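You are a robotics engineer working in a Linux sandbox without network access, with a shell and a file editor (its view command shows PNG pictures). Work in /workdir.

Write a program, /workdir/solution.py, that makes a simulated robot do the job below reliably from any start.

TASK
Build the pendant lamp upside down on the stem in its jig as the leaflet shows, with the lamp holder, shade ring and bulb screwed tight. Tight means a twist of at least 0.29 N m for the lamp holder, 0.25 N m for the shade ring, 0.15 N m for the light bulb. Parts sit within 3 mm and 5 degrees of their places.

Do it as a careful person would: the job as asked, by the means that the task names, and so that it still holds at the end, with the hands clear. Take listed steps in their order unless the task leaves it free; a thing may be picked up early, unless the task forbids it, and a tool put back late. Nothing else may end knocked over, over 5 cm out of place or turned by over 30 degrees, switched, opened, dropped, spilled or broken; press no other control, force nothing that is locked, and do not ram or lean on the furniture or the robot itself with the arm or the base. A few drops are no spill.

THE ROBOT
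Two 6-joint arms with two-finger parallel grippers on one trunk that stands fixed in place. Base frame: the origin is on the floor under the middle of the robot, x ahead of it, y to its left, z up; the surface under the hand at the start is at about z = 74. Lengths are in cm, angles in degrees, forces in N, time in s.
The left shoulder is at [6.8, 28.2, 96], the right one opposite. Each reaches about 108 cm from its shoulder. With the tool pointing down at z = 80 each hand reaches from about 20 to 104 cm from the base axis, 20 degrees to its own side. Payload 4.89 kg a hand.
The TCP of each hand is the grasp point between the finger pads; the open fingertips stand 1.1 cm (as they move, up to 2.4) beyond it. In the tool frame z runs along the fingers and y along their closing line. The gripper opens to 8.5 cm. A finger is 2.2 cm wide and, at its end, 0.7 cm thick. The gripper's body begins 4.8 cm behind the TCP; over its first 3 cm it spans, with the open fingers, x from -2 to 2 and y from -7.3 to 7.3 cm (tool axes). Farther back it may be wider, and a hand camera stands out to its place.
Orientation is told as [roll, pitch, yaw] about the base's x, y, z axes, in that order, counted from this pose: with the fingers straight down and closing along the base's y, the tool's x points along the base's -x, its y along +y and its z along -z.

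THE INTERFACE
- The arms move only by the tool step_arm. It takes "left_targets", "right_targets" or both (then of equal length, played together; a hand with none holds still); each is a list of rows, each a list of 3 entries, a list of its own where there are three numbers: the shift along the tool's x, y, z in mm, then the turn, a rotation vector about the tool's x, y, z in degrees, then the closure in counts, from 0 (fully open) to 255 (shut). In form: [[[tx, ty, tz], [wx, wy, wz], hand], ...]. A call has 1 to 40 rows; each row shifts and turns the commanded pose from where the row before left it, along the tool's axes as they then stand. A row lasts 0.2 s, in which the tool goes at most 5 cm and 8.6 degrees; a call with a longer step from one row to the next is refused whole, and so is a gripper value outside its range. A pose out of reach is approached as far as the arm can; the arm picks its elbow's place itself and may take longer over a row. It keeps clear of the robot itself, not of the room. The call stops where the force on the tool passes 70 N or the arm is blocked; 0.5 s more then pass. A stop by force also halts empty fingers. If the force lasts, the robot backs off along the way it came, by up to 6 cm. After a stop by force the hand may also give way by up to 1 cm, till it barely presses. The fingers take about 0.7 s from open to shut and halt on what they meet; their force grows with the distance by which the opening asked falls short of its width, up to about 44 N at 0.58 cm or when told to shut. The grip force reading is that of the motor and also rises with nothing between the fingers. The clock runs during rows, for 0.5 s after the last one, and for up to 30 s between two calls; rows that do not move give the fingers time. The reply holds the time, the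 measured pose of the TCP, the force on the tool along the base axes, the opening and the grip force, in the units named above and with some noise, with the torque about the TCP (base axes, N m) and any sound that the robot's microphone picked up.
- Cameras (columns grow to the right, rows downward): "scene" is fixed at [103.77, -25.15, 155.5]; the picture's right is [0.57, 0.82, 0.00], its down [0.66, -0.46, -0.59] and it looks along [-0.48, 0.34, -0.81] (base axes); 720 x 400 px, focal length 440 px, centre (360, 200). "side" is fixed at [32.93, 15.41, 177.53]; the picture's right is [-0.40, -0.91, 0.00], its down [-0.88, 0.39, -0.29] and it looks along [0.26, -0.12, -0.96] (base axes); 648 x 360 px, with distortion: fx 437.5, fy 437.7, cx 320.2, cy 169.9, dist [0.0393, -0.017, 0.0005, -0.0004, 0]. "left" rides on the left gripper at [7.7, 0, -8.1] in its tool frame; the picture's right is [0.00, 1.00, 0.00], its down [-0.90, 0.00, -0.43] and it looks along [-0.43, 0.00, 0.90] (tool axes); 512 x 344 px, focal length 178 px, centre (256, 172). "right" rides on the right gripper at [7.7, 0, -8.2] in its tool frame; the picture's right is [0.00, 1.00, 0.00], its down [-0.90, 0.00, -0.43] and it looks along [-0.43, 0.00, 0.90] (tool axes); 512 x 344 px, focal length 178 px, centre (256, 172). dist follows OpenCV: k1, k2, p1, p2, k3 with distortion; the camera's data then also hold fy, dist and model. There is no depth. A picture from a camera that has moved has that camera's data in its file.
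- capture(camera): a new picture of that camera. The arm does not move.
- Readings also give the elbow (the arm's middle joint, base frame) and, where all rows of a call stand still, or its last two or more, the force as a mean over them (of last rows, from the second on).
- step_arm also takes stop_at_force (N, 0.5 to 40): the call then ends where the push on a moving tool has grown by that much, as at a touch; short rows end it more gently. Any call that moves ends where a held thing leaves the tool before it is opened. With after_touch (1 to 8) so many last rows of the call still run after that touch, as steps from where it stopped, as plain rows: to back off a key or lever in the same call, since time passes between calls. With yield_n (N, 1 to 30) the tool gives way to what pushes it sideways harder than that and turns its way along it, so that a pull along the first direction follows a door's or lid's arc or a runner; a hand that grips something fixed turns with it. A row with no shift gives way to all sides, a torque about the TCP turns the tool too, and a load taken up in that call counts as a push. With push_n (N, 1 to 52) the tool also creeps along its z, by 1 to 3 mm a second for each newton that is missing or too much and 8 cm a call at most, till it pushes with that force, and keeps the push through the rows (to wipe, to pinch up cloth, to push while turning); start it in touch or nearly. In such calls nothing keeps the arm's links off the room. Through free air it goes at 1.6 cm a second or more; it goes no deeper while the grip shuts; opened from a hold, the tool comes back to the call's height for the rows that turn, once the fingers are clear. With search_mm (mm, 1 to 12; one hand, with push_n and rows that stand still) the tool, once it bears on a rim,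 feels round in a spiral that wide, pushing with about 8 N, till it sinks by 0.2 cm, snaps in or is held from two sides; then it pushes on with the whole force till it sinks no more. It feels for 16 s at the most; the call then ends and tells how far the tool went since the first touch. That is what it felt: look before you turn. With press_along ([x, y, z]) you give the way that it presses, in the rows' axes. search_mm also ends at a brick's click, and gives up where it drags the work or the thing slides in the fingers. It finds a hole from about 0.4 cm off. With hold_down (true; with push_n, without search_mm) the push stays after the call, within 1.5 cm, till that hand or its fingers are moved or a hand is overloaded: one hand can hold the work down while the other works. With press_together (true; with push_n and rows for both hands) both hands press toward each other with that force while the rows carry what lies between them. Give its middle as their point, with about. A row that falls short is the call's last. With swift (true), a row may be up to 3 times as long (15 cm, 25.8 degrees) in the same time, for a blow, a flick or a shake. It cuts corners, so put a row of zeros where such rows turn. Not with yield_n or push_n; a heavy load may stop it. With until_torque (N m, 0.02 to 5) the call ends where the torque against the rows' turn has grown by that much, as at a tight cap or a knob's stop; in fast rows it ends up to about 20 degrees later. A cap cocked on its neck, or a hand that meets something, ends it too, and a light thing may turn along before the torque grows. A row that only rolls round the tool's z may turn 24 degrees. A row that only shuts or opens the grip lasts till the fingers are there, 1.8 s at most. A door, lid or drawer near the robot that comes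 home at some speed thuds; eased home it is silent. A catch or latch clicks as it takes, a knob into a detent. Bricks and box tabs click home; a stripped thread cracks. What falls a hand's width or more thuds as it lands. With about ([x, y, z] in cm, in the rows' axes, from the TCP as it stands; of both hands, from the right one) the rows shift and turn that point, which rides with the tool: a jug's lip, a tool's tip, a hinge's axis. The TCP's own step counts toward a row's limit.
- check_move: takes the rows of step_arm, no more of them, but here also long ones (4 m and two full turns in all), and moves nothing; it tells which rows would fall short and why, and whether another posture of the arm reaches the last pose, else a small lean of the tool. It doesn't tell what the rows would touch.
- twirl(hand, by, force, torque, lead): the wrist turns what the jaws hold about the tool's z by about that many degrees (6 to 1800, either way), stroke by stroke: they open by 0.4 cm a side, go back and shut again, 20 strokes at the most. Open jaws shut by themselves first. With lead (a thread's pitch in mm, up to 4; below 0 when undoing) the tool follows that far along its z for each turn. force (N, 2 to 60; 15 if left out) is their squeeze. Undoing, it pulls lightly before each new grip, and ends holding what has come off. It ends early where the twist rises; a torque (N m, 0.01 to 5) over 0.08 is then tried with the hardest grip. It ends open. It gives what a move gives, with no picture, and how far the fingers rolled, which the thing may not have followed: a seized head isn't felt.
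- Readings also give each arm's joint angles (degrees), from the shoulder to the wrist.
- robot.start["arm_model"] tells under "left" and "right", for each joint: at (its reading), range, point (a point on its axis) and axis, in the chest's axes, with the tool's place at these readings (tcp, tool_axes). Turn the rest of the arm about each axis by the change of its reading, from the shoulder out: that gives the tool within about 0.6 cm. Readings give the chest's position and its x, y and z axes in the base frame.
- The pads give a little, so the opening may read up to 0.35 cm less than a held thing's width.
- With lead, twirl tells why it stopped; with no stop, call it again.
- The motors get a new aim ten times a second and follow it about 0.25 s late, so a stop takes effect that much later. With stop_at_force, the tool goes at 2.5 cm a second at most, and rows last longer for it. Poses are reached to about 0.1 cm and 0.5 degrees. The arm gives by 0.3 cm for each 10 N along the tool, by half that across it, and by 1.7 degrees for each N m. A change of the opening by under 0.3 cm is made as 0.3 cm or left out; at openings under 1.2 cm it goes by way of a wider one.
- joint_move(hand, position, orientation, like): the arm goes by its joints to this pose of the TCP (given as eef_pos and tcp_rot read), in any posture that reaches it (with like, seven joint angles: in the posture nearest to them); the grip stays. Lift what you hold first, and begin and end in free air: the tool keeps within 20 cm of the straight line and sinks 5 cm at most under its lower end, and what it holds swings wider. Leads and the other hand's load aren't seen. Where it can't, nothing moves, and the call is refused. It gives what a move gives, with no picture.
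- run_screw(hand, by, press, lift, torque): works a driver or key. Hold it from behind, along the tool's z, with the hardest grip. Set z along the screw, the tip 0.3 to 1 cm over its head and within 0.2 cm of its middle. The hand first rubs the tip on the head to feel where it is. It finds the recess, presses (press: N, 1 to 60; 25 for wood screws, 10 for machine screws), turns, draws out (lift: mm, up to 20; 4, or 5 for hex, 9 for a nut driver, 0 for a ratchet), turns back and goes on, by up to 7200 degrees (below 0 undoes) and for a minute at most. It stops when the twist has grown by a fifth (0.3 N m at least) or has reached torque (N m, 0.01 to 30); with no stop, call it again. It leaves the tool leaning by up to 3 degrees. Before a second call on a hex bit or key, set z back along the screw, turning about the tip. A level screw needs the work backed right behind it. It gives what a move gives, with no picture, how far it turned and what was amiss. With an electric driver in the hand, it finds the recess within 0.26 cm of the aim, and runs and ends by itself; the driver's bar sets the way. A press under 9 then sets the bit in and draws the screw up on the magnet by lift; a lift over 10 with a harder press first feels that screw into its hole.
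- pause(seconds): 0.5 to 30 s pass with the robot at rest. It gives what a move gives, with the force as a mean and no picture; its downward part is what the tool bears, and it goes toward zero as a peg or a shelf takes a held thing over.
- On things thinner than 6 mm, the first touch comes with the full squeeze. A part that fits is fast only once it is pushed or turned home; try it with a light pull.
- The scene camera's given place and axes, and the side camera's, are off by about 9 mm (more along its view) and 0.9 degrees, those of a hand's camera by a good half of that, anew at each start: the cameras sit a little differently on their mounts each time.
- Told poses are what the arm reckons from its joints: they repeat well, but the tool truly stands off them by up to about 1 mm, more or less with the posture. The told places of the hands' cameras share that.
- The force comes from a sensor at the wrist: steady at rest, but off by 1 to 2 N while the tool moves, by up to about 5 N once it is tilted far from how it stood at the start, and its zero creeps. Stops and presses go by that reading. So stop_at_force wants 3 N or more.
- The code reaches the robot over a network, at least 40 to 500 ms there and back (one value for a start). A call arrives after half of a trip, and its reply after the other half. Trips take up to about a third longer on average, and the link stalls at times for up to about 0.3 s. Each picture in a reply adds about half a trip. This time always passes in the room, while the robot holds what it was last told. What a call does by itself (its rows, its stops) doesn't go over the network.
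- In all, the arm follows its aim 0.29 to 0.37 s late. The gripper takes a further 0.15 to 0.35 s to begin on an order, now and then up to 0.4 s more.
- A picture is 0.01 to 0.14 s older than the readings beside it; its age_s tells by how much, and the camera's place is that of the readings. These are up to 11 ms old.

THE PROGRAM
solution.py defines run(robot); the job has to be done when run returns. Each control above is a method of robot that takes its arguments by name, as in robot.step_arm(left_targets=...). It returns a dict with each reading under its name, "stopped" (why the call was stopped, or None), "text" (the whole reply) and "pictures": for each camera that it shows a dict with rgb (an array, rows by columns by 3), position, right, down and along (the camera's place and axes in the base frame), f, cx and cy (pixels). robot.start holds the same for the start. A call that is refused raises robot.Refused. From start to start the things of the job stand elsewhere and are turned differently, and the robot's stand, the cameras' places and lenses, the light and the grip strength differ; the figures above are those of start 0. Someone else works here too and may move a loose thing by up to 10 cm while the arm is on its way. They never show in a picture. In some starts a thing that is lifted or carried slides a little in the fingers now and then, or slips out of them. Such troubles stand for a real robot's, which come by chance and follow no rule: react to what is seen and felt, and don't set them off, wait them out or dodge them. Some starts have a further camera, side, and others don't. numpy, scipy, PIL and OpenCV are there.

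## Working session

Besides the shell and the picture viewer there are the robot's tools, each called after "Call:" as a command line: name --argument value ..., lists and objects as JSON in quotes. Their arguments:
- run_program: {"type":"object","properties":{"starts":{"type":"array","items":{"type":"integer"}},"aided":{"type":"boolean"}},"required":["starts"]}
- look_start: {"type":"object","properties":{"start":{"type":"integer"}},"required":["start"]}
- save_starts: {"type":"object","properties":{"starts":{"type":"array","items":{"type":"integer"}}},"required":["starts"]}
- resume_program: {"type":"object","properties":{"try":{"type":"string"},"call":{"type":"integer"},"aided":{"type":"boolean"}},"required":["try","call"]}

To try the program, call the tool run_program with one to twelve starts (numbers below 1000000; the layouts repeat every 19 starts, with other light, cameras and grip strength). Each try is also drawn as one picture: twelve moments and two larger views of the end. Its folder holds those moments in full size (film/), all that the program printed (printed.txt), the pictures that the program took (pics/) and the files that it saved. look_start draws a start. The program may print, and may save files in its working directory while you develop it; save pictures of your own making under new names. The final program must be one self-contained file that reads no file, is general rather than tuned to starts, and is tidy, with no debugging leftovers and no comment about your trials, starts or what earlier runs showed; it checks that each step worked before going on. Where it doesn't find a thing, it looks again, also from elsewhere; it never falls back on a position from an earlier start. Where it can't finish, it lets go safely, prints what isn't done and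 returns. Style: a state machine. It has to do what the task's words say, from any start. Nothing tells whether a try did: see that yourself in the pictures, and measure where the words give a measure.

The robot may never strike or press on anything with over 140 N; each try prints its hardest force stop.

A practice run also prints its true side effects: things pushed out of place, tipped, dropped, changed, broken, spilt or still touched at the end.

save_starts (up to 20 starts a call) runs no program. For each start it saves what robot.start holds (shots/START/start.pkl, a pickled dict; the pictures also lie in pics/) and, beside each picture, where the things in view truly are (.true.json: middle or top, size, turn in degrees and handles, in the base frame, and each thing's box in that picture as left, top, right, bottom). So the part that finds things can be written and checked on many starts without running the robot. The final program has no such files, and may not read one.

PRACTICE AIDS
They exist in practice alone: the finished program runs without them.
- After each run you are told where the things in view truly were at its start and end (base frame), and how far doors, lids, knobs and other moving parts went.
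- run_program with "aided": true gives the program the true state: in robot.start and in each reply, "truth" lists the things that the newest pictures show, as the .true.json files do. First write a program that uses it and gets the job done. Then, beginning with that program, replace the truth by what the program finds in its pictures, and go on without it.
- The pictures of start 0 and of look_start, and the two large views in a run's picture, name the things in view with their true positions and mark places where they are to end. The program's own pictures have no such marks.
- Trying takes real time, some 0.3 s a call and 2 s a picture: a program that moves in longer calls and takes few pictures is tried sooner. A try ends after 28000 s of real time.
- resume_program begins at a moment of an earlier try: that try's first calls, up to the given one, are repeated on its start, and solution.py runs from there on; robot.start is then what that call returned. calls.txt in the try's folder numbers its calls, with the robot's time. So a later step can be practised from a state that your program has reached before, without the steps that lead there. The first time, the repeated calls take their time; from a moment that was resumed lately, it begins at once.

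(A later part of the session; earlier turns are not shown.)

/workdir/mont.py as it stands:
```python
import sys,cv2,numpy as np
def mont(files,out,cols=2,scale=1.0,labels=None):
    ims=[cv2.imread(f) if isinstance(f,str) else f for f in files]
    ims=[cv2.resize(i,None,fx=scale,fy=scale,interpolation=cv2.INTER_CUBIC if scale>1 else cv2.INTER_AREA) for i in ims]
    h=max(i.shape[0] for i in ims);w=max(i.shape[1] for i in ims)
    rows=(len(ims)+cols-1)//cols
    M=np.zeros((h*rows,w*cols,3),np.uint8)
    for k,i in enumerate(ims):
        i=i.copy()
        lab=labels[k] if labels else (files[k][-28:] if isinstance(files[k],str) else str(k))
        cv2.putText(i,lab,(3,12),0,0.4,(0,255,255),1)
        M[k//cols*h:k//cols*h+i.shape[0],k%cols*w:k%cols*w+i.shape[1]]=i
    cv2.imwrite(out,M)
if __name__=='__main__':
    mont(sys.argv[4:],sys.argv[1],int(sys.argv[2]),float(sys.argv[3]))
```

```bash
cd /workdir; cat src/c_vision.py
```

```text
# -------------------------------------------------------------------- vision

MOUNT = Pose((7.66, 0, -8.1), Rotation.from_euler('zyx', [90, -25.5, 0], degrees=True).as_matrix())
WORK_AREA = ((38, 86), (-60, 60))
TILE = 6.0
FAIR_MATCH = 0.36
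PLAIN = [0.0]
FREE = (0.5, 0.5, 0.5, 8, 8, 8)
FLAT = (0.5, 0.5, 0.02, 0.1, 0.1, 8)


def ramp(value, zero, one):
    return np.clip((value - zero) / (one - zero), 0, 1)


def sample(image, uv):
    if not uv.size:
        return np.zeros(uv.shape[:2] + image.shape[2:])
    return cv2.remap(image, uv.astype(np.float32), None, cv2.INTER_LINEAR, borderMode=cv2.BORDER_REPLICATE)


class View:
    """A picture of a hand's camera, with the pose of the tool that carried it."""

    def __init__(self, picture, hand):
        self.hand, self.f = hand, picture['f']
        self.centre = np.array([picture['cx'], picture['cy']]) - 0.5
        axes = Rotation.from_matrix(np.column_stack([picture[k] for k in ('right', 'down', 'along')])).as_matrix()
        self.tool = Pose(hand.measured.p, axes @ MOUNT.R.T)
        self.fingers = Body(gripper(round(hand.gap, 1)), self.tool)
        self.rgb = picture['rgb'].astype(np.float32)
        self.size = np.array(self.rgb.shape[1::-1])
        self.like, self.slopes = self.colours(), self.gradients()

    @property
    def camera(self):
        return self.tool @ self.hand.mount

    def pixels(self, points, camera=None):
        q = (camera or self.camera).local(points)
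        return q[..., :2] / np.maximum(q[..., 2:], 0.1) * self.f + self.centre

    def shows(self, points):
        uv = self.pixels(points)
        return ((uv > 4) & (uv < self.size - 5)).all(-1)

    def rays(self, uv):
        return unit(np.c_[(uv - self.centre) / self.f, np.ones(len(uv))] @ self.camera.R.T)

    def on_plane(self, uv, z):
        rays, eye = self.rays(uv), self.camera.p
        return eye + rays * ((z - eye[2]) / np.minimum(rays[:, 2:], -0.05))

    def gradients(self):
        """For each pixel, the direction of the edge near it (as cosine and sine of twice its angle) times its strength."""
        log = np.log(cv2.GaussianBlur(self.rgb, (0, 0), 0.7) + 40)
        du, dv = (cv2.Sobel(log, cv2.CV_32F, *order) / 8 for order in ((1, 0), (0, 1)))
        edge = cv2.GaussianBlur(np.dstack([(du * du - dv * dv).sum(2), (2 * du * dv).sum(2)]), (0, 0), 0.7)
        return edge / (norm(edge)[..., None] + 0.03 ** 2)

    def colours(self):
        """For each material, how much each pixel looks like it (0 to 1), judged against the table."""
        log = np.log(cv2.GaussianBlur(self.rgb, (0, 0), 0.6) + 6)
        tone = np.dstack([log[..., 1], log[..., 0] - log[..., 1], log[..., 1] - log[..., 2]])
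        uv = grid(np.arange(0, self.size[0], 4), np.arange(0, self.size[1] * 3 // 5, 4))
        spots = self.on_plane(uv, 74)
        some = tone[uv[:, 1], uv[:, 0]][(spots[:, 0] > 41) & (spots[:, 0] < 85) & (abs(spots[:, 1]) < 55)]
        some = some[some[:, 0] > np.median(some[:, 0]) - 0.1]
        votes = (abs(some[::20, None, 1:] - some[:, 1:]).max(2) < 0.03)
        table = np.median(some[votes[votes.sum(1).argmax()]], 0)
        tone -= table
        bare = ((abs(tone[..., 1:]).max(2) < 0.05) & (tone[..., 0] > -0.4)).astype(np.float32)
        small = cv2.resize(np.dstack([tone * bare[..., None], bare]), None, fx=0.125, fy=0.125, interpolation=cv2.INTER_AREA)
        small = cv2.GaussianBlur(small, (0, 0), 2.5)
        tone -= cv2.resize(small[..., :3] / (small[..., 3:] + 0.01), tuple(self.size))
        light, red, yellow = np.moveaxis(tone, 2, 0)
        return {'wood': ramp(red + yellow, 0.08, 0.22) * ramp(red, 0.4, 0.3),
                'brass': ramp(yellow - 1.5 * red, 0.03, 0.15) * ramp(yellow, 0.06, 0.18) * ramp(red, -0.06, 0),
                'red': ramp(red, 0.2, 0.45),
                'green': ramp(red, -0.03, -0.15) * ramp(light, -1.6, -1.1),
                'black': ramp(light, -0.3, -1.1) * ramp(yellow, 0.16, 0.06) * ramp(abs(red), 0.25, 0.13),
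                'white': ramp(red + yellow - 0.35 * ramp(light, 0, 1), -0.03, -0.1) * ramp(red, -0.16, -0.1) * ramp(light, -1.3, -0.8),
                'table': ramp(abs(red) + abs(yellow), 0.1, 0.05) * ramp(light, -0.6, -0.3)}


@dataclass
class Outline:
    """The edges of a body that a view shows; rim marks those that border on the background."""
    points: np.ndarray
    uv: np.ndarray
    normals: np.ndarray
    rim: np.ndarray


def outline(view, body, others):
    eye = view.camera.p
    spacing = max(0.2, 3 * norm(body.middle - eye) / view.f, body.shape.reach / 20)
    points, tangents = map(np.concatenate, zip(*(s.edges(body.pose.local(eye), spacing) for s in body.shape.solids)))
    uv = view.pixels(body.pose(points))
    normals = unit(view.pixels(body.pose(points + 0.01 * tangents)) - uv)[:, ::-1] * [1, -1]
    away = norm(body.pose(points) - eye)
    shown = view.shows(body.pose(points)) & (body.hit(eye, view.rays(uv)) > away - 0.1)
    points, uv, normals, away = points[shown], uv[shown], normals[shown], away[shown]
    ahead, behind = (np.isfinite(body.hit(eye, view.rays(uv + s * normals))) for s in (0.7, -0.7))
    normals[ahead] *= -1
    rays = view.rays(np.r_[uv + 2.5 * normals, uv - 2.5 * normals])
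    free = np.ones(len(uv), bool)
    for other in [view.fingers, *others]:
        depth = other.hit(eye, rays).reshape(2, -1).min(0)
        confusing = other is view.fingers or other.shape.colour == body.shape.colour
        free &= np.isinf(depth) if confusing else depth > away
    return Outline(points[free], uv[free], normals[free], (ahead != behind)[free])


def find_edges(view, line, colour, reach):
    """Where the picture has an edge within reach (pixels) of each outline point, and how sure it is."""
    steps = np.arange(-reach - 2, reach + 2.01, 0.25)
    uv = line.uv[:, None] + steps[:, None] * line.normals[:, None]
    along = line.normals[:, None, ::-1] * [1, -1]
    rgb = sum(sample(view.rgb, uv + s * along) for s in (-1, 0, 1)) / 3
    like = sample(view.like[colour], uv)
    slope, steps = norm(rgb[:, 11:-5] - rgb[:, 5:-11]), steps[8:-8]
    cue = np.where(line.rim[:, None], ramp(like[:, :-16] - like[:, 16:], 0.05, 0.6), reach < 4)
    cue = np.maximum(cue, PLAIN[0] * (reach < 4))
    peak = (slope >= np.roll(slope, 1, 1)) & (slope > np.roll(slope, -1, 1))
    peak[:, [0, -1]] = False
    worth = peak * cue * np.sqrt(slope) * np.exp(-(steps / reach) ** 2)
    rows, best = np.arange(len(uv)), worth.argmax(1).clip(1, len(steps) - 2)
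    a, b, c = (slope[rows, best + i] for i in (-1, 0, 1))
    offset = steps[best] + 0.125 * np.clip((a - c) / np.minimum(a - 2 * b + c, -1e-6), -2, 2)
    return line.uv + offset[:, None] * line.normals, (peak * cue)[rows, best] * ramp(b, 6, 30)


def fit(views, shape, place, spread, others, reaches, adjust=lambda x: None):
    """The parameters x at which place(x) lays the shape's edges on those in the views.

    spread is how far each is expected to lie from zero; adjust(x) may move the cameras too.
    """
    spread = np.array(spread, float)
    x = np.zeros(len(spread))
    for reach in reaches:
        adjust(x)
        lines = [outline(view, Body(shape, place(x)), others) for view in views]
        found = [find_edges(view, line, shape.colour, reach) for view, line in zip(views, lines)]
        sure = np.concatenate([s for _, s in found])

        def misses(x):
            adjust(x)
            pose = place(x)
            return np.concatenate([((view.pixels(pose(line.points)) - uv) * line.normals).sum(1)
                                   for view, line, (uv, _) in zip(views, lines, found)])

        miss = misses(x)
        slopes = np.stack([(misses(x + step) - miss) / 1e-3 for step in np.eye(len(x)) * 1e-3], 1)
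        step = np.zeros(len(x))
        for scale in (1, 0.5, 0.3, 0.25):
            weight = sure / (1 + ((miss + slopes @ step) / (scale * reach)) ** 2) / max(1, reach / 2) ** 2
            step = -np.linalg.solve(slopes.T * weight @ slopes + np.diag(spread ** -2),
                                    slopes.T * weight @ miss + x / spread ** 2)
        x = x + step
    miss = misses(x)
    return x, float(np.mean(ramp(sure, 0.1, 0.5) * ramp(abs(miss), 1.2, 0.6))) if len(miss) else 0.0


def contrast(views, body, others, shifts):
    """How well the body's rim, moved by each of the shifts, parts its colour from the background."""
    total, count = np.zeros(len(shifts)), 0
    for view in views:
        line = outline(view, body, others)
        uv = view.pixels(body.pose(line.points[line.rim]) + shifts[:, None])
        step = line.normals[line.rim] * max(1.3, 0.22 * view.f / norm(body.middle - view.camera.p))
        like = view.like[body.shape.colour]
        total += (sample(like, uv - step) - sample(like, uv + step)).sum(1)
        count += line.rim.sum()
    return total / (count + 8)


def edginess(views, body, others, shifts):
    """How well the body's edges, moved by each of the shifts, lie on edges of whatever colour."""
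    total, count = np.zeros(len(shifts)), 0
    for view in views:
        line = outline(view, body, others)
        u, v = line.normals.T
        edges = sample(view.slopes, view.pixels(body.pose(line.points) + shifts[:, None]))
        total += edges[..., 0] @ (u * u - v * v) + edges[..., 1] @ (2 * u * v)
        count += len(u)
    return total / (count + 8)


def best_shift(views, body, others, shifts, measure=contrast):
    worth = measure(views, body, others, shifts)
    return Body(body.shape, body.pose.shifted(shifts[worth.argmax()]), worth.max())


def settle(views, body, others, spread=FREE, axes=np.eye(3), about=None, reaches=(4, 3, 2, 1.5, 1.5)):
    """The body where the views show it, starting from a place that is about right.

    spread tells how far it may lie off that place along the axes, and how far turned about them.
    """
    def place(x):
        return body.pose.turned(turn(axes @ x[3:]), body.middle if about is None else about).shifted(axes @ x[:3])

    x, match = fit(views, body.shape, place, spread, others, reaches)
    found = Body(body.shape, place(x))
    found.share = match
    found.match = math.sqrt(match * max(0, contrast(views, found, others, np.zeros((1, 3)))[0]))
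    return found


def coloured_tiles(views, shape, table):
    """The middles of those tiles of the table round which the views show the shape's colour."""
    spots = grid(*(np.arange(low + TILE / 2, high, TILE) for low, high in WORK_AREA), [table])
    half = TILE / 2 + 0.7 * shape.reach
    patch = grid(*[np.arange(-half, half, 0.3)] * 2, [shape.height / 3])
    area = np.zeros(len(spots))
    for view in views:
        like = sample(view.like[shape.colour], view.pixels(spots[:, None] + patch)) * view.shows(spots[:, None] + patch)
        area = np.maximum(area, like.sum(1) * 0.3 ** 2)
    return spots[area > 0.35 * shape.reach ** 2]


def search(views, shape, attitudes, others, table, heights=(0,), spread=FREE):
    """The shape where it best fits the views, lying in one of the attitudes; None if it fits nowhere."""
    across = np.arange(-TILE / 2, TILE / 2 + 0.01, 0.3)
    shifts, guesses, tried = grid(across, across, heights), [], []
    for spot, R in itertools.product(coloured_tiles(views, shape, table), attitudes):
        guesses.append(best_shift(views, lay(shape, R, spot), others, shifts))
    for guess in sorted(guesses, key=lambda body: -body.match):
        if len(tried) == 4 or guess.match < 0.15:
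            break
        twin = any(norm(guess.middle - b.middle) < 1.5 and angle(guess.pose.axis, b.pose.axis) < 50 for b in tried)
        if not twin and not any(guess.overlaps(other) for other in others):
            tried.append(settle(views, guess, others, spread))
    return max((body for body in tried if body.match > FAIR_MATCH), key=lambda body: body.match, default=None)
```

```bash
cd /workdir; cat src/d_hand.py src/e_plan.py
```

```text
# --------------------------------------------------------------------- hands

DOWN = np.diag([-1.0, 1.0, -1.0])
WIDE = 8.5
MAX_YAW = 120


class Trouble(Exception):
    """A step did not go as it should."""


def attitude(yaw, lean=(0, 0, 0)):
    """The tool pointing down, turned about the vertical by yaw and then leant over."""
    return turn(lean) @ turn(Z * yaw) @ DOWN


def yaw_and_lean(R):
    lean = turn_vector(swing(-Z, R[:, 2]))
    flat = turn(-lean) @ R @ DOWN
    return math.degrees(math.atan2(flat[1, 0], flat[0, 0])), lean


def between(a, b, pace, spin=8.0):
    """Even steps from a to b that never take the wrist past the ends of its roll."""
    (yaw_a, lean_a), (yaw_b, lean_b) = yaw_and_lean(a.R), yaw_and_lean(b.R)
    count = math.ceil(max(norm(b.p - a.p) / pace, (abs(yaw_b - yaw_a) + norm(lean_b - lean_a)) / spin, 1))
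    return [Pose(a.p + s * (b.p - a.p), attitude(yaw_a + s * (yaw_b - yaw_a), lean_a + s * (lean_b - lean_a)))
            for s in np.arange(1, count + 1) / count]


def through(poses, pace, spin=8.0):
    return [pose for a, b in itertools.pairwise(poses) for pose in between(a, b, pace, spin)]


class Hand:
    """An arm with its gripper and camera. aim is the commanded pose, load a held body in the tool frame."""

    def __init__(self, robot, side):
        self.robot, self.side = robot, side
        self.sign = 1 if side == 'left' else -1
        self.mount, self.jig, self.load = MOUNT, None, None
        self.read(robot.start)
        self.aim, self.opening = self.measured, self.gap

    def read(self, reply):
        rotation = Rotation.from_euler('xyz', reply[self.side + '_tcp_rot'], degrees=True)
        self.measured = Pose(reply[self.side + '_eef_pos'], rotation.as_matrix() @ DOWN)
        self.gap = reply[self.side + '_finger_gap']
        self.torque = reply[self.side + '_ft_torque'][2]

    @property
    def held(self):
        """The load in the base frame."""
        return Body(self.load.shape, self.measured @ self.load.pose)

    def rows(self, poses):
        closure = int(np.clip(round(255 * (1 - self.opening / WIDE)), 0, 255))
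        steps = [a.inverse() @ b for a, b in itertools.pairwise([self.aim, *poses])]
        return {self.side + '_targets': [[(10 * step.p).round(4).tolist(), turn_vector(step.R).round(4).tolist(), closure]
                                         for step in steps]}

    def reaches(self, *poses):
        reply = self.robot.check_move(**self.rows(through([self.aim, *poses], 25, 60)))
        return 'fall short' not in reply['text']

    def play(self, poses, **options):
        """Runs through the poses, one a row; returns why it was stopped, if it was."""
        for first in range(0, len(poses), 40):
            part = poses[first:first + 40]
            reply = self.robot.step_arm(**self.rows(part), **options)
            self.read(reply)
            self.aim = self.measured if reply['stopped'] or 'push_n' in options else part[-1]
            if reply['stopped']:
                return reply['stopped']
        return None

    def go(self, *poses, pace=4.0):
        """Moves through free air and makes up for what the arm ends off the last pose."""
        for _ in range(3):
            stopped = self.play(through([self.aim, *poses], pace) + [poses[-1]])
            if stopped:
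                raise Trouble(f'the {self.side} hand was {stopped}')
            miss = self.aim.inverse() @ self.measured
            if norm(miss.p) < 0.17 and norm(turn_vector(miss.R)) < 0.9:
                return
            self.aim, poses = self.measured, poses[-1:]
        if norm(miss.p) > 0.5:
            raise Trouble(f'the {self.side} hand does not get where it should')

    def feel(self, goal, force, pace):
        """Moves toward the goal; True if it touches something on the way."""
        stopped = self.play(between(self.aim, goal, pace), stop_at_force=force)
        if stopped and 'as much as was asked' not in stopped:
            raise Trouble(f'the {self.side} hand was {stopped}')
        return bool(stopped)

    def grip(self, opening):
        self.opening = min(opening, WIDE)
        self.play([self.aim])

    def twist(self, readings=3):
        """The mean torque about the vertical, with the hand at rest."""
        total = 0.0
        for _ in range(readings):
            self.read(self.robot.pause(seconds=0.5))
            total += self.torque
        return total / readings

    def look(self):
        return View(self.robot.capture(camera=self.side)['pictures'][self.side], self)


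# ------------------------------------------------------------------ planning

@dataclass
class Grasp:
    tool: Pose
    width: float
    cost: float
    play: float = 0.0

    @property
    def opening(self):
        return self.width + self.play

    def backed(self, distance):
        return self.tool.shifted(-distance * self.tool.axis)


def upright(body):
    return angle(body.pose.axis, Z) < 35


def grasps_from_above(body):
    """Grasps of a standing part: by its outside, or the shade by its wall."""
    width, height = GRIPS[body.shape]
    lean = turn(turn_vector(swing(Z, body.pose.axis)) * (angle(body.pose.axis, Z) > 4))
    for yaw in range(-MAX_YAW, MAX_YAW + 1, 10):
        tips = [Pose(Z * height, attitude(yaw))]
        if body.shape is SHADE:
            tips = [Pose(Z * height + SHADE_WALL * out, attitude(yaw, np.cross(Z, out) * SHADE_WALL_LEAN))
                    for out in (heading(yaw + 90), heading(yaw - 90))]
        for tip in tips:
            yield Grasp(Pose(body.pose.p, lean) @ tip @ Pose(-fingertip(width) * Z), width, abs(yaw) / 100)


def grasps_of_lying_bulb(body, slant):
    """Grasps across the globe, from above or slanting toward the cap with the camera on top."""
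    width, height = GRIPS[BULB]
    cap = unit(-body.pose.axis * [1, 1, 0])
    bearing = math.degrees(math.atan2(cap[1], cap[0]))
    for yaw in ((bearing + way + 180) % 360 - 180 for way in ((180,) if slant else (0, 180))):
        if abs(yaw) <= MAX_YAW + 5:
            tip = Pose(body.pose(GLOBE_Z * Z), attitude(yaw, np.cross(cap, Z) * slant))
            yield Grasp(tip @ Pose((GLOBE_Z - height - fingertip(width)) * Z), width, abs(yaw) / 100)


def spins(pose, load, about):
    """The tool poses that bring the load to the pose, turned any way about the vertical through a point."""
    tools = (pose.turned(turn(Z * spin), about) @ load.pose.inverse() for spin in range(0, 360, 10))
    return [tool for tool in tools if abs(yaw_and_lean(tool.R)[0]) <= MAX_YAW]


class Bench:
    """What is known of the table and of what stands on it."""

    def __init__(self):
        self.table = 74.0
        self.jig = self.stand = None
        self.fixtures, self.loose, self.built = [], [], []

    def others(self, *skipped):
        return [body for body in self.fixtures + self.loose + self.built if body not in skipped]

    def room(self, points, bodies):
        """How near the points come to the bodies or to the leaflet, which leans back behind the parts."""
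        back = max([self.jig.middle[0] + 15] + [body.skin[:, 0].max() + 1 for body in self.loose])
        leaflet = (back - points[:, 0]) * 0.8 + (points[:, 2] - self.table) * 0.6
        return min([leaflet.min()] + [body.distance(points).min() for body in bodies])

    def hand_room(self, tool, opening, bodies, lifts=(0,), way=Z):
        """The least room round the hand on a straight way out from a pose."""
        points = tool(gripper(round(opening, 1)).skin)
        if points[:, 2].min() < self.table - 0.1:
            return -1.0
        return min(self.room(points + lift * way, bodies) for lift in lifts)

    def route(self, hand, goal, bodies):
        """Waypoints to the goal: up, across and down, as low as keeps the hand and its load clear."""
        points = gripper(round(hand.gap, 1)).skin
        if hand.load:
            points = np.r_[points, hand.load.skin]
        start = hand.aim
        floor = min(start.p[2], goal.p[2])
        lifts = [(a, b) for a in range(0, 31, 2) for b in range(0, 31, 2)
                 if a == 0 or b == 0 or abs(start.p[2] + a - goal.p[2] - b) <= 1]
        for a, b in sorted(lifts, key=sum):
            ends = start.shifted(a * Z), goal.shifted(b * Z)
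            way = [ends[0]] + between(*ends, 1.5, 12)
            if all(self.room(q, bodies) > 1.5 and q[:, 2].min() > self.table + 1.5 for q in (pose(points) for pose in way)):
                return [*ends, goal]
        top = max(floor, self.table + 28)
        return [Pose((*pose.p[:2], max(pose.p[2], top)), pose.R) for pose in (start, goal)] + [goal]

    def ranked(self, grasps, bodies):
        """The grasps that leave the fingers room, the best first, each with the play to open by."""
        good = []
        for grasp in grasps:
            for play in (2.2, 1.4, 0.8):
                room = self.hand_room(grasp.tool, grasp.width + play, bodies, (0, 1.5, 4, 8), -grasp.tool.axis)
                shut = self.hand_room(grasp.tool, grasp.width, bodies)
                if room > 0 and shut > -0.1:
                    cost = grasp.cost + 4 * max(0, 1 - room) + 1.5 * (2.2 - play)
                    good.append(Grasp(grasp.tool, grasp.width, cost, play))
                if room > 1:
                    break
        return sorted(good, key=lambda grasp: grasp.cost)

    def free_spots(self, body, views):
        """Bare places on the table for the body, away from the jig, the nearest first."""
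        centre, radius = self.jig.pose.p, body.shape.reach + 2.5
        spots = grid(np.arange(-14, 11, 2.0), np.arange(-46, 47, 2.0), [0]) + centre
        disc = grid(*[np.linspace(-radius, radius, 15)] * 2, [0])
        disc = disc[norm(disc) <= radius]
        for spot in sorted(spots, key=lambda spot: norm(spot - body.middle)):
            patch = spot + disc
            if norm(spot - centre) < 17 + radius / 2 or self.room(patch + 0.5 * Z, self.others(body)) < 0.5:
                continue
            bare = np.max([sample(view.like['table'], view.pixels(patch[None]))[0] * view.shows(patch) for view in views], 0)
            if bare.mean() > 0.7:
                yield spot
```

```bash
cd /workdir; cat src/f_job.py; cat dev/debug.py; cat dev/lg.py
```

```text
# ------------------------------------------------------------- state machine

class State(Enum):
    CALIBRATE = auto()  # find the jig, and learn from it how the cameras sit on the hands
    SURVEY = auto()     # find the parts that are still to be built in
    CHOOSE = auto()     # decide which part goes where next
    PICK = auto()
    PUT_ASIDE = auto()  # lay the part on a bare spot of the table
    STAND = auto()      # set the bulb upright in its stand
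    MOUNT = auto()      # slip the part on to the lamp
    SCREW = auto()
    INSPECT = auto()
    RECOVER = auto()
    FINISH = auto()
    DONE = auto()


BULB_SLANT = 45
HOVER = 2.0
PATIENCE = 8


class Job:
    def __init__(self, robot):
        self.robot = robot
        self.hands = [Hand(robot, 'left'), Hand(robot, 'right')]
        self.bench = Bench()
        self.views = []         # the latest views of the whole table
        self.done = 0           # steps of the leaflet that are done
        self.troubles = 0       # in the present step
        self.hand = self.part = self.grasp = self.destination = None

    def run(self):
        state = State.CALIBRATE
        while state is not State.DONE:
            try:
                state = getattr(self, state.name.lower())()
            except (Trouble, self.robot.Refused) as trouble:
                print(f'{state.name.lower()}: {trouble}')
                self.troubles += 1
                if state is State.FINISH:
                    break
                state = State.RECOVER if self.troubles < PATIENCE else State.FINISH
        missing = [step.shape.name for step in STEPS[self.done:]]
        print('Not done: ' + ', '.join(missing) if missing else 'The lamp is built.')

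    @property
    def step(self):
        return STEPS[self.done]

    # ---- moving

    def travel(self, hand, goal, *skipped):
        """Takes a hand to the goal, once the other is out of the way."""
        self.make_way(hand)
        if self.bench.jig is None:
            hand.go(goal)
        else:
            hand.go(*self.bench.route(hand, goal, self.bench.others(*skipped)), pace=3 if hand.load else 4)

    def make_way(self, hand):
        for other in self.hands:
            if other is not hand:
                self.park(other)

    def park(self, hand):
        home = Pose((52, 46 * hand.sign, self.bench.table + 34), attitude(0))
        if norm(hand.aim.p - home.p) > 1:
            hand.go(Pose((*hand.aim.p[:2], max(hand.aim.p[2], home.p[2] - 6)), hand.aim.R), home)

    def let_go(self, hand, distance=7.0):
        """Opens the fingers a little and draws them off the part."""
        part, hand.load = hand.held, None
        hand.grip(hand.gap + 1.2)
        hand.go(hand.aim.shifted(-distance * hand.aim.axis), pace=1.5)
        return part

    # ---- looking

    def overview(self, x=62, yaw=0):
        views = []
        for hand in sorted(self.hands, key=lambda hand: hand is not self.hand):
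            for y in (36, 12) if hand.aim.p[1] * hand.sign > 24 else (12, 36):
                self.travel(hand, Pose((x, y * hand.sign, self.bench.table + 34), attitude(yaw * hand.sign)))
                hand.grip(WIDE)
                views.append(hand.look())
        return views

    def find(self, views, shape, others):
        """A part of this shape, wherever the views show one."""
        attitudes = [turn(Z * a) @ BULB_LYING for a in range(0, 360, 24)] if shape is BULB else [np.eye(3)]
        body = search(views, shape, attitudes, others, self.bench.table, (0, 0.7) if shape is WASHER else (0,))
        return body and self.rested(views, body, others)

    def rested(self, views, body, others):
        """The body's place made surer, if it lies as it would on the bare table."""
        tilt = angle(body.pose.axis, Z)
        rest = angle(BULB_LYING[:, 2], Z) if body.shape is BULB else 0
        if abs(tilt - rest) > 6 or abs(body.skin[:, 2].min() - self.bench.table) > 0.35:
            return body
        R = turn(unit(np.cross(Z, body.pose.axis)) * (rest - tilt)) @ body.pose.R
        flat = settle(views, lay(body.shape, R, np.r_[body.middle[:2], self.bench.table]), others, FLAT)
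        return flat if flat.match > body.match - 0.12 else body

    def refind(self, views, body):
        """The body in close views, if it is still about where it was."""
        others = self.bench.others(body)
        across = np.arange(-1.2, 1.21, 0.2)
        found = settle(views, best_shift(views, body, others, grid(across, across, [0])), others)
        return self.rested(views, found, others) if found.match > FAIR_MATCH else None

    def weigh_up_load(self, hand):
        """Sees how the load sits in the fingers."""
        view, held = hand.look(), hand.held
        axes, pads = view.tool.R, view.tool(Z * (fingertip(hand.gap) - 0.5))
        across = np.arange(-1.0, 1.01, 0.2)
        shifts = grid(across, [0], across) @ axes.T
        guesses = [best_shift([view], Body(held.shape, held.pose.turned(turn(axes[:, 1] * a), pads)), self.bench.built, shifts)
                   for a in (0, -8, 8, -16, 16, -26, 26)]
        spread = (0.4, 0.3, 0.4, 4, 6, 3) if held.shape is SHADE else (0.4, 0.04, 0.4, 1, 6, 1)
        still = settle([view], held, self.bench.built, spread if held.shape is SHADE else (0.01,) * 3 + (0.05,) * 3, axes, pads)
        starts = [held, max(guesses, key=lambda body: body.match)]
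        near, far = (settle([view], body, self.bench.built, spread, axes, pads) for body in starts)
        slid = far if far.match > near.match + 0.08 else near
        found = slid if slid.match > still.match + 0.1 else still
        if found.match < 0.2:
            raise Trouble(f'the {held.shape.name} is not to be seen in the fingers')
        hand.load = Body(held.shape, view.tool.inverse() @ found.pose)

    # ---- states

    def calibrate(self):
        self.views = self.overview()
        turns = [turn(Z * a) for a in (0, -12, 12)]
        jig = search(self.views[:1] + self.views[1:2], JIG, turns, [], self.bench.table, spread=(1, 1, 1, 0.1, 0.1, 5))
        if jig is None:
            raise Trouble('the jig is not to be seen')
        for hand in self.hands[::-1]:
            views = []
            for yaw, pitch, away in ((0, 0, 21), (-75, -22, 23), (-75, 12, 20), (0, 15, 21), (75, 12, 20), (75, -22, 23)):
                R = turn(Z * yaw) @ turn(Y * pitch) @ DOWN
                goal = Pose(jig.pose(2.5 * Z) - R @ MOUNT(away * Z), R)
                if not views:
                    self.travel(hand, goal.shifted(8 * Z))
                hand.go(goal)
                views.append(hand.look())

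            def adjust(x, hand=hand):
                hand.mount = MOUNT @ Pose(x[4:7], turn(x[7:]))

            def place(x):
                return Pose(jig.pose.p + x[:3], turn(Z * x[3]) @ jig.pose.R)

            x, match = fit(views, JIG, place, (2, 2, 1, 5, 0.7, 0.7, 0.7, 1, 1, 1), [], (18, 12, 8, 5, 3, 2, 1.5, 1.5), adjust)
            if match < 0.6:
                raise Trouble(f'the {hand.side} camera does not make out the jig')
            hand.jig = place(x)
        bench = self.bench
        bench.jig = Body(JIG, Pose(np.mean([hand.jig.p for hand in self.hands], 0), self.hands[0].jig.R))
        bench.fixtures, bench.table = [bench.jig], bench.jig.pose.p[2]
        self.find_parts(self.views)
        bench.stand = search(self.views, STAND, [bench.jig.pose.R], bench.others(), bench.table, spread=FLAT)
        bench.fixtures += [bench.stand] if bench.stand else []
        rails = search(self.views, RAILS, [bench.jig.pose.R], bench.others(), bench.table, spread=FLAT)
        bench.fixtures += [rails] if rails else []
        return State.CHOOSE

    def find_parts(self, views):
        bench = self.bench
        known, bench.loose = bench.loose, []
        for step in sorted(STEPS[self.done:], key=lambda step: (step.shape is BULB, -step.shape.reach)):
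            body = None
            if step.shape is BULB and bench.stand:
                body = settle(views, Body(BULB, bench.stand.pose.shifted(BULB_IN_STAND * Z)), bench.others())
                body = body if body.match > FAIR_MATCH and upright(body) else None
            body = body or self.find(views, step.shape, bench.others())
            bench.loose += [body] if body else []

    def survey(self):
        for x, yaw in ((62, 0), (52, -25), (70, 25)):
            self.views = self.overview(x, yaw)
            self.find_parts(self.views)
            if len(self.bench.loose) == len(STEPS) - self.done:
                break
        if not any(body.shape is self.step.shape for body in self.bench.loose):
            raise Trouble(f'the {self.step.shape.name} is not to be found')
        return State.CHOOSE

    def choose(self):
        if self.done == len(STEPS):
            return State.FINISH
        bench, shape = self.bench, self.step.shape
        if len(bench.loose) < len(STEPS) - self.done and not self.troubles:
            self.troubles += 1
            return State.SURVEY
        errands = []
        if shape in (SHADE, BULB):
            for bulb in (body for body in bench.loose if body.shape is BULB and not upright(body)):
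                errands += [(bulb, State.STAND), (bulb, State.PUT_ASIDE)]
        if shape is SHADE:
            overhang = [Body(SHADE, bench.jig.pose.shifted(self.step.seat * Z))]
            errands += [(body, State.PUT_ASIDE) for body in bench.loose
                        if body.shape in (WASHER, RING) and norm(body.middle - bench.jig.pose.p) < 20
                        and not any(g.cost < 3 for g in bench.ranked(grasps_from_above(body), bench.others(body) + overhang))]
        wanted = [body for body in bench.loose if body.shape is shape and upright(body)]
        errands += [(body, State.MOUNT) for body in sorted(wanted, key=lambda body: norm(body.middle - bench.jig.pose.p))]
        for self.part, self.destination in errands:
            for self.hand in sorted(self.hands, key=lambda hand: -hand.sign * self.part.middle[1]):
                self.make_way(self.hand)
                self.grasp = self.plan_grasp()
                if self.grasp:
                    return State.PICK
        raise Trouble(f'there is no way to take hold of the {shape.name}')

    def plan_grasp(self, near=None):
        """The best grasp of the part that the hand can reach, and from which it reaches the destination."""
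        bench, part = self.bench, self.part
        if upright(part):
            grasps = list(grasps_from_above(part))
        else:
            grasps = list(grasps_of_lying_bulb(part, BULB_SLANT if self.destination is State.STAND else 0))
        for grasp in grasps if near else []:
            grasp.cost = norm(turn_vector(near.tool.R.T @ grasp.tool.R)) / 20
        end = {State.STAND: bench.stand, State.MOUNT: bench.jig}.get(self.destination, part)
        for grasp in bench.ranked(grasps, bench.others(part))[:6] if end else []:
            if self.hand.reaches(grasp.backed(9), grasp.tool, Pose(end.pose.p + 14 * Z, attitude(0))):
                return grasp
        return None

    def pick(self):
        hand, bench, views = self.hand, self.bench, []
        for distance in (9.0, 3.0):
            if views:
                hand.go(self.grasp.backed(distance), pace=2)
            else:
                self.travel(hand, self.grasp.backed(distance))
                hand.grip(max(self.grasp.opening, 7))
            views.append(hand.look())
            found = self.refind(views, self.part)
            if found is None:
                raise Trouble(f'the {self.part.shape.name} is no longer where it was')
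            self.part.pose = found.pose
            self.grasp = self.plan_grasp(self.grasp)
            if self.grasp is None:
                raise Trouble(f'there is no room to take the {self.part.shape.name}')
            hand.grip(self.grasp.opening)
        part, grasp = self.part, self.grasp
        hand.go(grasp.backed(2.0), pace=1)
        if hand.feel(grasp.tool, 6, 0.3) and norm(hand.measured.p - grasp.tool.p) > 0.3:
            raise Trouble(f'the fingers met something on the way to the {part.shape.name}')
        hand.grip(grasp.width - 0.4 if part.shape is BULB else 0)
        if abs(hand.gap - grasp.width) > 0.3:
            raise Trouble(f'the fingers did not close on the {part.shape.name}')
        pose = hand.measured.inverse() @ part.pose
        pinched = pose(GLOBE_Z * Z) if part.shape is BULB else pose(part.shape.middle)
        hand.load = Body(part.shape, pose if part.shape is SHADE else pose.shifted(-pinched[1] * Y))
        bench.loose.remove(part)
        hand.go(hand.aim.shifted(2.5 * Z), pace=0.8)
        self.weigh_up_load(hand)
        return self.destination

    def bring(self, pose, about, prefer):
        """Brings the load over its pose, upright as it will be there, and lines it up by sight.

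        pose is taken turned about the vertical through about, the way that has the least prefer(tool).
        """
        hand, bench = self.hand, self.bench
        low, high = pose
        bodies, chosen = bench.others(), None
        for _ in range(4):
            options = []
            for tool in spins(low, hand.load, about):
                room = bench.hand_room(tool, hand.gap + 1.2, bodies, (0, 1.5, 3, 6))
                cost = prefer(tool) if chosen is None else norm(turn_vector(chosen.R.T @ tool.R)) / 20
                options += [(cost + 4 * max(0, 1 - room), tool)] if room > -0.05 and cost < math.inf else []
            tools = (tool for _, tool in sorted(options, key=lambda option: option[0])[:8])
            tool = next((tool for tool in tools if hand.reaches(tool.shifted(high * Z), tool)), None)
            if tool is None:
                return None
            if chosen is None:
                self.travel(hand, tool.shifted(high * Z))
            else:
                hand.go(tool.shifted(high * Z), pace=1)
                if norm(tool.p - chosen.p) < 0.25 and norm(turn_vector(chosen.R.T @ tool.R)) < 3:
                    break
            chosen = tool
            self.weigh_up_load(hand)
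        return tool

    def put_aside(self):
        hand, bench = self.hand, self.bench
        held = hand.held
        lying = held.shape is BULB
        rest = angle(BULB_LYING[:, 2], Z) if lying else 0
        R = turn(unit(np.cross(Z, held.pose.axis)) * (rest - angle(held.pose.axis, Z))) @ held.pose.R

        def prefer(tool):
            if lying:
                bulb = Body(BULB, tool @ hand.load.pose)
                grasps = bench.ranked(grasps_of_lying_bulb(bulb, BULB_SLANT), bench.others())
                if not grasps or grasps[0].cost > 1.1 or norm(bulb.middle - bench.stand.middle) > 35:
                    return math.inf
            return norm(turn_vector(hand.aim.R.T @ tool.R)) / 100

        for spot in itertools.islice(bench.free_spots(held, self.views), 0, 400, 2):
            tool = self.bring((lay(held.shape, R, spot).pose, 2.5), spot, prefer)
            if tool:
                hand.feel(tool.shifted(-0.3 * Z), 3, 0.15)
                bench.loose.append(self.let_go(hand))
                return State.CHOOSE
        raise Trouble(f'there is no place to put the {held.shape.name} down')

    def stand(self):
        hand, bench = self.hand, self.bench
        held, hole = hand.held, bench.stand.pose.p
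        pose = Pose(hole + BULB_IN_STAND * Z, swing(held.pose.axis, Z) @ held.pose.R)
        tool = self.bring((pose, STAND_HOLE_TOP + HOVER), hole, lambda tool: abs(yaw_and_lean(tool.R)[0]) / 100)
        if tool is None:
            raise Trouble('there is no room to set the bulb in its stand')
        hand.feel(tool.shifted(-0.2 * Z), 4, 0.15)
        if hand.held.pose.p[2] > pose.p[2] + 0.3:
            hand.play([hand.aim] * 3, push_n=5, search_mm=4, press_along=(-hand.aim.R[2]).tolist())
        if hand.held.pose.p[2] > pose.p[2] + 0.3:
            raise Trouble('the bulb does not go into its stand')
        self.let_go(hand)
        bench.loose.append(Body(BULB, pose))
        return State.CHOOSE

    def height(self):
        """That of the held part's foot over the table."""
        return self.hand.held.pose.p[2] - self.hand.jig.p[2]

    def mount(self):
        hand, step = self.hand, self.step
        stem = hand.jig.p
        wish = MAX_YAW if step.torque else yaw_and_lean(hand.aim.R)[0]
        for _ in range(3):
            held = hand.held
            pose = Pose(stem + step.lands * Z, swing(held.pose.axis, Z) @ held.pose.R)
            tool = self.bring((pose, step.entry - step.lands + HOVER), stem,
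                              lambda tool: abs(yaw_and_lean(tool.R)[0] - wish) / 100)
            if tool is None:
                raise Trouble(f'there is no room to put the {step.shape.name} on')
            hand.go(tool.shifted((step.entry - step.lands + 0.4) * Z), pace=0.8)
            hand.feel(tool.shifted(-0.4 * Z), 4, 0.15)
            if self.height() > step.lands + 0.22:
                hand.play([hand.aim] * 3, push_n=5, search_mm=3, press_along=(-hand.aim.R[2]).tolist())
            if self.height() < step.lands + 0.22:
                break
            hand.go(hand.aim.shifted((step.entry + HOVER - self.height()) * Z), pace=0.8)
        else:
            raise Trouble(f'the {step.shape.name} does not go on')
        if step.torque:
            return State.SCREW
        self.let_go(hand, 9)
        return State.INSPECT

    def screw(self):
        hand, step = self.hand, self.step
        stem = hand.jig.p
        for _ in range(14):
            start = hand.aim
            room = yaw_and_lean(start.R)[0] + MAX_YAW
            poses = [start.turned(turn(-Z * a), stem) for a in np.arange(8, room + 1, 8)]
            if poses and hand.play(poses, push_n=4, until_torque=0.1, press_along=(-start.R[2]).tolist()):
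                while yaw_and_lean(hand.aim.R)[0] > -MAX_YAW - 10:
                    before = hand.torque
                    hand.play([hand.aim.turned(turn(-Z * 2), stem)] * 2)
                    if hand.torque > step.torque and before > 0.7 * step.torque or hand.torque > 1.5 * step.torque:
                        if self.height() > step.seat + 0.3:
                            raise Trouble(f'the {step.shape.name} jams before it is down')
                        self.let_go(hand, 9)
                        return State.INSPECT
            held, squeeze = hand.held, hand.opening
            hand.load = None
            hand.grip(hand.gap + 1.0)
            hand.aim = hand.measured
            width, height = GRIPS[step.shape]
            tool = Pose((*stem[:2], held.pose.p[2] + height + fingertip(width)), attitude(yaw_and_lean(hand.aim.R)[0]))
            hand.go(tool, pace=1)
            hand.play(between(tool, Pose(tool.p, attitude(MAX_YAW)), 1, 20))
            hand.grip(squeeze)
            hand.load = Body(step.shape, hand.measured.inverse() @ Pose((*stem[:2], held.pose.p[2])))
        raise Trouble(f'the {step.shape.name} does not get tight')

    def inspect(self):
        hand, bench, step = self.hand, self.bench, self.step
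        seated = Body(step.shape, Pose(hand.jig.p + step.seat * Z))
        hand.grip(WIDE)
        found = settle([hand.look()], seated, bench.others())
        if found.match < 0.2 or norm(found.middle - seated.middle) > 0.5 or angle(found.pose.axis, Z) > 8:
            print('INSPECT DOUBT')
        print(f'The {step.shape.name} is in its place.')
        bench.built.append(seated)
        self.done, self.troubles = self.done + 1, 0
        return State.CHOOSE

    def recover(self):
        for hand in self.hands:
            if hand.load and hand.gap > GRIPS[hand.load.shape][0] - 0.3:
                return State.FINISH
            hand.load = None
            hand.go(hand.aim.shifted(5 * Z))
        return State.SURVEY if self.bench.jig else State.CALIBRATE

    def finish(self):
        for hand in self.hands:
            self.park(hand)
        return State.DONE


def run(robot):
    Job(robot).run()


# ---- development logging (not part of the program)
import pickle as _pickle, traceback as _tb, time as _time, re as _re
np.set_printoptions(suppress=True, precision=2, linewidth=200)
_LOG = []; _ST = dict(n=0, t=0, truth=[], state='')
class _Robot:
    def __init__(s, r): s._r = r; s.start = r.start; s.Refused = r.Refused
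    def __getattr__(s, k):
        f = getattr(s._r, k)
        def call(**kw):
            _ST['n'] += 1; r = f(**kw); _ST['t'] = r.get('time_s', _ST['t']); _ST['truth'] = r.get('truth', [])
            if k == 'check_move' and 'short' in r['text']: print('      check:', r['text'][:110])
            if k in ('step_arm', 'pause'):
                h = next((a[:-8] for a in kw if a.endswith('_targets')), _ST.get('h', 'left')); _ST['h'] = h
                opt = {a: b for a, b in kw.items() if not a.endswith('_targets') and a != 'press_along'}
                extra = [l[:170] for l in r['text'].split('\n') if not l.startswith(('left_', 'right_', 'chest', 'time_s', 'left joints', 'right joints')) and 'as much as was asked' not in l and 'grew by the amount' not in l]
                print('   #%d %.0fs %s n%d %s %s %s F%s T%s g%.2f/%.0f %s %s' % (_ST['n'], _ST['t'], h[0], len(kw.get(h + '_targets', [])), opt or '', r[h + '_eef_pos'], r[h + '_tcp_rot'], r[h + '_ft_force'], r[h + '_ft_torque'], r[h + '_finger_gap'], r[h + '_finger_force'], 'STOP' if r['stopped'] else '', ' | '.join(extra)))
            return r
        return call
def _fmt(b): return 'None' if b is None else '%s mid %s axis %s tilt %.1f m%.2f' % (b.shape.name, b.middle, b.pose.axis, angle(b.pose.axis, Z), b.match)
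def _true(b):
    key = b.shape.name.split()[-1]
    c = [t for t in _ST['truth'] if t['name'].split()[-1] == key]
    if not c: return ''
    t = min(c, key=lambda t: norm(np.array(t['centre']) - b.middle)); return ' ERR %s truetilt %s' % (b.middle - t['centre'], t['tilt'])
def _wrap(cls, name, after):
    f = getattr(cls, name)
    def g(self, *a, **k):
        r = f(self, *a, **k); after(self, r, *a, **k); return r
    setattr(cls, name, g)
def _looked(hand, v):
    J = _ST['job']
    _LOG.append(dict(n=_ST['n'], state=_ST['state'], side=hand.side, rgb=v.rgb.astype(np.uint8), f=v.f, tool=(v.tool.p, v.tool.R), gap=hand.gap, mount=(hand.mount.p, hand.mount.R), truth=_ST['truth'], done=J.done,
                     load=hand.load and (hand.load.shape.name, hand.load.pose.p, hand.load.pose.R), table=J.bench.table, jig=hand.jig and (hand.jig.p, hand.jig.R),
                     bodies={k: [(b.shape.name, b.pose.p, b.pose.R) for b in getattr(J.bench, k)] for k in ('fixtures', 'loose', 'built')}))
    print('   LOOK %d' % (len(_LOG) - 1))
_wrap(Hand, 'look', _looked)
_settle = settle
def settle(views, body, *a, **k):
    r = _settle(views, body, *a, **k)
    if _ST['state'] not in ('calibrate', 'survey'): print('      settle%d' % len(views), _fmt(r), 'moved', r.middle - body.middle, _true(r))
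    return r
_wrap(Job, 'weigh_up_load', lambda J, r, hand: print('   LOAD', hand.load.middle, hand.load.pose.axis, _true(hand.held)))
def _state(name):
    f = getattr(Job, name)
    def g(J):
        _ST['state'] = name; _ST['job'] = J; t0 = _time.process_time()
        print('== %s (call %d, %.0fs, step %d)' % (name, _ST['n'], _ST['t'], J.done))
        r = f(J)
        if name in ('calibrate', 'survey'):
            for h in J.hands: print('   jig', h.side, h.jig.p, 'mount', MOUNT.local(h.mount.p))
            for b in J.bench.others(): print('   found', _fmt(b))
        if name == 'choose' and r is State.PICK: print('   errand', J.hand.side, _fmt(J.part), J.destination, 'yaw/lean', yaw_and_lean(J.grasp.tool.R), 'play', J.grasp.play, 'cost %.2f' % J.grasp.cost)
        print('   cpu %.1f' % (_time.process_time() - t0))
        return r
    setattr(Job, name, g)
for _s in State:
    if _s is not State.DONE: _state(_s.name.lower())
_run = run
def run(robot):
    try: _run(_Robot(robot))
    except Exception: print(_tb.format_exc())
    finally: _pickle.dump(_LOG, open('log.pkl', 'wb'))
"""Helpers for the debug logs."""
import pickle,glob,sys,types,numpy as np,cv2
sys.path.insert(0,'/workdir')
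from mont import mont
np.set_printoptions(suppress=True,precision=2,linewidth=200)
for f in sorted(glob.glob('/workdir/src/[a-f]_*.py')): exec(compile(open(f).read(),f,'exec'))
SH={s.name:s for s in (SPACER,CUP,HOLDER,WASHER,SHADE,RING,BULB,JIG,STAND,RAILS)}
_L={}
def log(run,st):
    if (run,st) not in _L: _L[run,st]=pickle.load(open('/workdir/runs/%03d_start%d/log.pkl'%(run,st),'rb'))
    return _L[run,st]
def view(e):
    if 'view' in e: return e['view']
    h=types.SimpleNamespace(measured=Pose(*e['tool']),gap=e['gap'],mount=Pose(*e['mount']),side=e['side'])
    A=e['tool'][1]@MOUNT.R
    e['view']=View(dict(f=e['f'],cx=256,cy=172,right=A[:,0],down=A[:,1],along=A[:,2],rgb=e['rgb']),h); return e['view']
def bodies(e,k): return [Body(SH[n],Pose(p,R)) for n,p,R in e['bodies'][k]]
def held(e): n,p,R=e['load']; return Body(SH[n],Pose(*e['tool'])@Pose(p,R))
def true(e,b):
    c=[t for t in e['truth'] if t['name'].split()[-1]==b.shape.name.split()[-1]]
    return min(c,key=lambda t:norm(np.array(t['centre'])-b.middle)) if c else None
def crop(v,b,others=(),z=4,half=None,marks=True,img=None,at=None):
    c=v.pixels(b.middle if at is None else at); half=half or int(1.15*b.shape.reach*v.f/norm(b.middle-v.camera.p))+4
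    z=400/(2*half); M=np.array([[z,0,200-z*c[0]],[0,z,200-z*c[1]]])
    im=cv2.warpAffine((v.rgb if img is None else np.dstack([img*255]*3)).astype(np.uint8),M,(400,400),flags=cv2.INTER_CUBIC)
    if marks:
        l=outline(v,b,others)
        for uv,r in zip(l.uv,l.rim): cv2.circle(im,tuple(np.round((M[:,:2]@uv+M[:,2])*16).astype(int)),16,(255,0,255) if r else (0,255,255),-1,cv2.LINE_AA,4)
    return np.ascontiguousarray(im[...,::-1])
```

```bash
cd /workdir; grep -n "left the tool" runs/018_start*/printed.txt | cut -c1-330; ls runs/018_start42; cat dev/t4.py; cat dev/loads.py
```

```text
runs/018_start39/printed.txt:133:   #90 143s l n10  [65.69, -2.57, 85.61] [-0.3, -0.4, -0.1] F[0.0, -0.2, 0.3] T[0.03, 0.0, 0.0] g2.26/2 STOP heard: thud | stopped in row 7 (left hand): the held thing left the tool; the commanded pose is now the measured one
runs/018_start39/printed.txt:134:mount: the left hand was stopped in row 7 (left hand): the held thing left the tool; the commanded pose is now the measured one
runs/018_start42/printed.txt:177:   #111 191s l n9  [61.82, 0.09, 87.67] [0.0, -0.6, 0.2] F[-0.3, 0.2, 0.1] T[-0.04, -0.04, 0.0] g0.00/26 STOP stopped in row 8 (left hand): the held thing left the tool; the commanded pose is now the measured one
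runs/018_start42/printed.txt:178:mount: the left hand was stopped in row 8 (left hand): the held thing left the tool; the commanded pose is now the measured one
runs/018_start42/printed.txt:362:   #232 442s r n13  [61.75, -2.57, 94.22] [0.4, -0.2, -0.1] F[0.3, -0.3, 0.0] T[0.05, 0.03, -0.01] g3.92/1 STOP heard: thud | stopped in row 9 (right hand): the held thing left the tool; the commanded pose is now the measured one
runs/018_start42/printed.txt:363:mount: the right hand was stopped in row 9 (right hand): the held thing left the tool; the commanded pose is now the measured one
runs/018_start46/printed.txt:468:   #304 574s r n18  [61.98, -14.88, 96.42] [0.4, -0.7, -60.0] F[-0.2, 0.6, 1.0] T[-0.07, -0.01, 0.03] g0.80/2 STOP heard: thud | stopped in row 15 (right hand): the held thing left the tool; the commanded pose is now the measured one
runs/018_start46/printed.txt:469:mount: the right hand was stopped in row 15 (right hand): the held thing left the tool; the commanded pose is now the measured one
runs/018_start47/printed.txt:384:   #248 500s l n17  [60.25, 40.67, 85.06] [-9.4, 0.2, 0.0] F[0.6, -0.5, -0.1] T[0.04, 0.11, -0.02] g0.00/34 STOP stopped in row 5 (left hand): the held thing left the tool; the commanded pose is now the measured one
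runs/018_start47/printed.txt:385:mount: the left hand was stopped in row 5 (left hand): the held thing left the tool; the commanded pose is now the measured one
calls.txt
film
film.png
log.pkl
pics
printed.txt
solution.py
from lg import *
import collections,time
def cases():
    for st in range(38,50):
        L=log(18,st); ax=None
        for i,e in enumerate(L):
            if not e['load']: continue
            b=held(e); t=true(e,b); v=view(e)
            if t is None or t['tilt']==180: continue
            if e['state']=='pick':
                u=Z if t['tilt']<3 else b.pose.axis; ax=v.tool.R.T@u
            u=v.tool.R@ax
            if abs(angle(u,Z)-t['tilt'])>2: print('skip',st,i,b.shape.name); continue
            yield st,i,e,v,Body(b.shape,b.pose.turned(swing(b.pose.axis,u),b.middle).shifted(t['centre']-b.middle))
O=np.zeros((1,3))
def estimate(v,held,others,gap):
    axes,pads=v.tool.R,v.tool(Z*(fingertip(gap)-0.8))
    sh=held.shape
    if sh is BULB: pads=held.pose(GLOBE_Z*Z)
    across=np.arange(-0.9,0.91,0.15); shifts=grid(across,[0],across)@axes.T
    third=np.cross(axes[:,1],held.pose.axis)
    G=[]
    for a,c in itertools.product((0,-6,6,-12,12,-20,20),(0,-6,6) if sh is BULB else (0,)):
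        G.append(best_shift([v],Body(sh,held.pose.turned(turn(axes[:,1]*a+third*c),pads)),others,shifts,edginess))
    spread=(0.3,0.2,0.3,3,5,3) if sh is SHADE else (0.3,0.03,0.3,5,5,5) if sh is BULB else (0.3,0.03,0.3,0.5,5,0.5)
    G=[held]+sorted(G,key=lambda b:-b.match)[:3]
    F=[settle([v],g,others,spread,axes,pads,(3,2,1.5,1.5)) for g in G]
    for f in F:
        f.e=edginess([v],f,others,O)[0]
        f.size=np.hypot(norm(f.pose(held.pose.local(pads))-pads)/0.5,angle(f.pose.axis,held.pose.axis)/10)
    return F
if __name__=='__main__':
    PLAIN[0]=float(sys.argv[1]); rng=np.random.default_rng(0); out=[]
    for st,i,e,v,b in cases():
        others=bodies(e,'built'); axes=v.tool.R; pads=v.tool(Z*(fingertip(e['gap'])-0.8))
        for slide in (0,1):
            d=rng.uniform(-1,1,4)*([0.5,0.5,8,5] if slide else [0.05,0.05,0.5,0.5])
            third=np.cross(axes[:,1],b.pose.axis)*(b.shape is BULB)
            a=Body(b.shape,b.pose.turned(turn(axes[:,1]*d[2]+third*d[3]),b.pose(GLOBE_Z*Z) if b.shape is BULB else pads).shifted(axes@[d[0],0,d[1]]))
            still=settle([v],a,others,(0.01,)*3+(0.05,)*3,axes,pads,(1.5,)); still.e=edginess([v],a,others,O)[0]; still.size=0
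            F=[still]+estimate(v,a,others,e['gap'])
            out.append((st,i,b.shape.name,slide,[(f.share,f.e,f.size,norm(np.cross(f.pose.p-b.pose.p,b.pose.axis)),(f.pose.p-b.pose.p)@b.pose.axis,angle(f.pose.axis,b.pose.axis)) for f in F]))
    pickle.dump(out,open('t4_%s.pkl'%sys.argv[1],'wb'))
import pickle,sys,glob,numpy as np
np.set_printoptions(suppress=True,precision=2,linewidth=200)
for d in sorted(glob.glob('runs/%s_start*'%sys.argv[1])):
    L=pickle.load(open(d+'/log.pkl','rb')); print('---',d); prev=None
    for i,e in enumerate(L):
        if not e['load']: continue
        name,p,R=e['load']; tp,tR=e['tool']
        c=[t for t in e['truth'] if t['name'].split()[-1]==name.split()[-1]]
        if not c: print(i,name,'no truth'); continue
        t=min(c,key=lambda t:np.linalg.norm(np.array(t['centre'])-tp))
        q=(np.array(t['centre'])-tp)@tR
        if e['state']=='pick': prev=None; print(); print('  ',i,name[-6:],end=' ')
        if prev is None or np.linalg.norm(q-prev)>0.17: print('[%d]'%i,q,'t',t['tilt'],'g%.2f'%e['gap'],end=' '); prev=q
    print()
```

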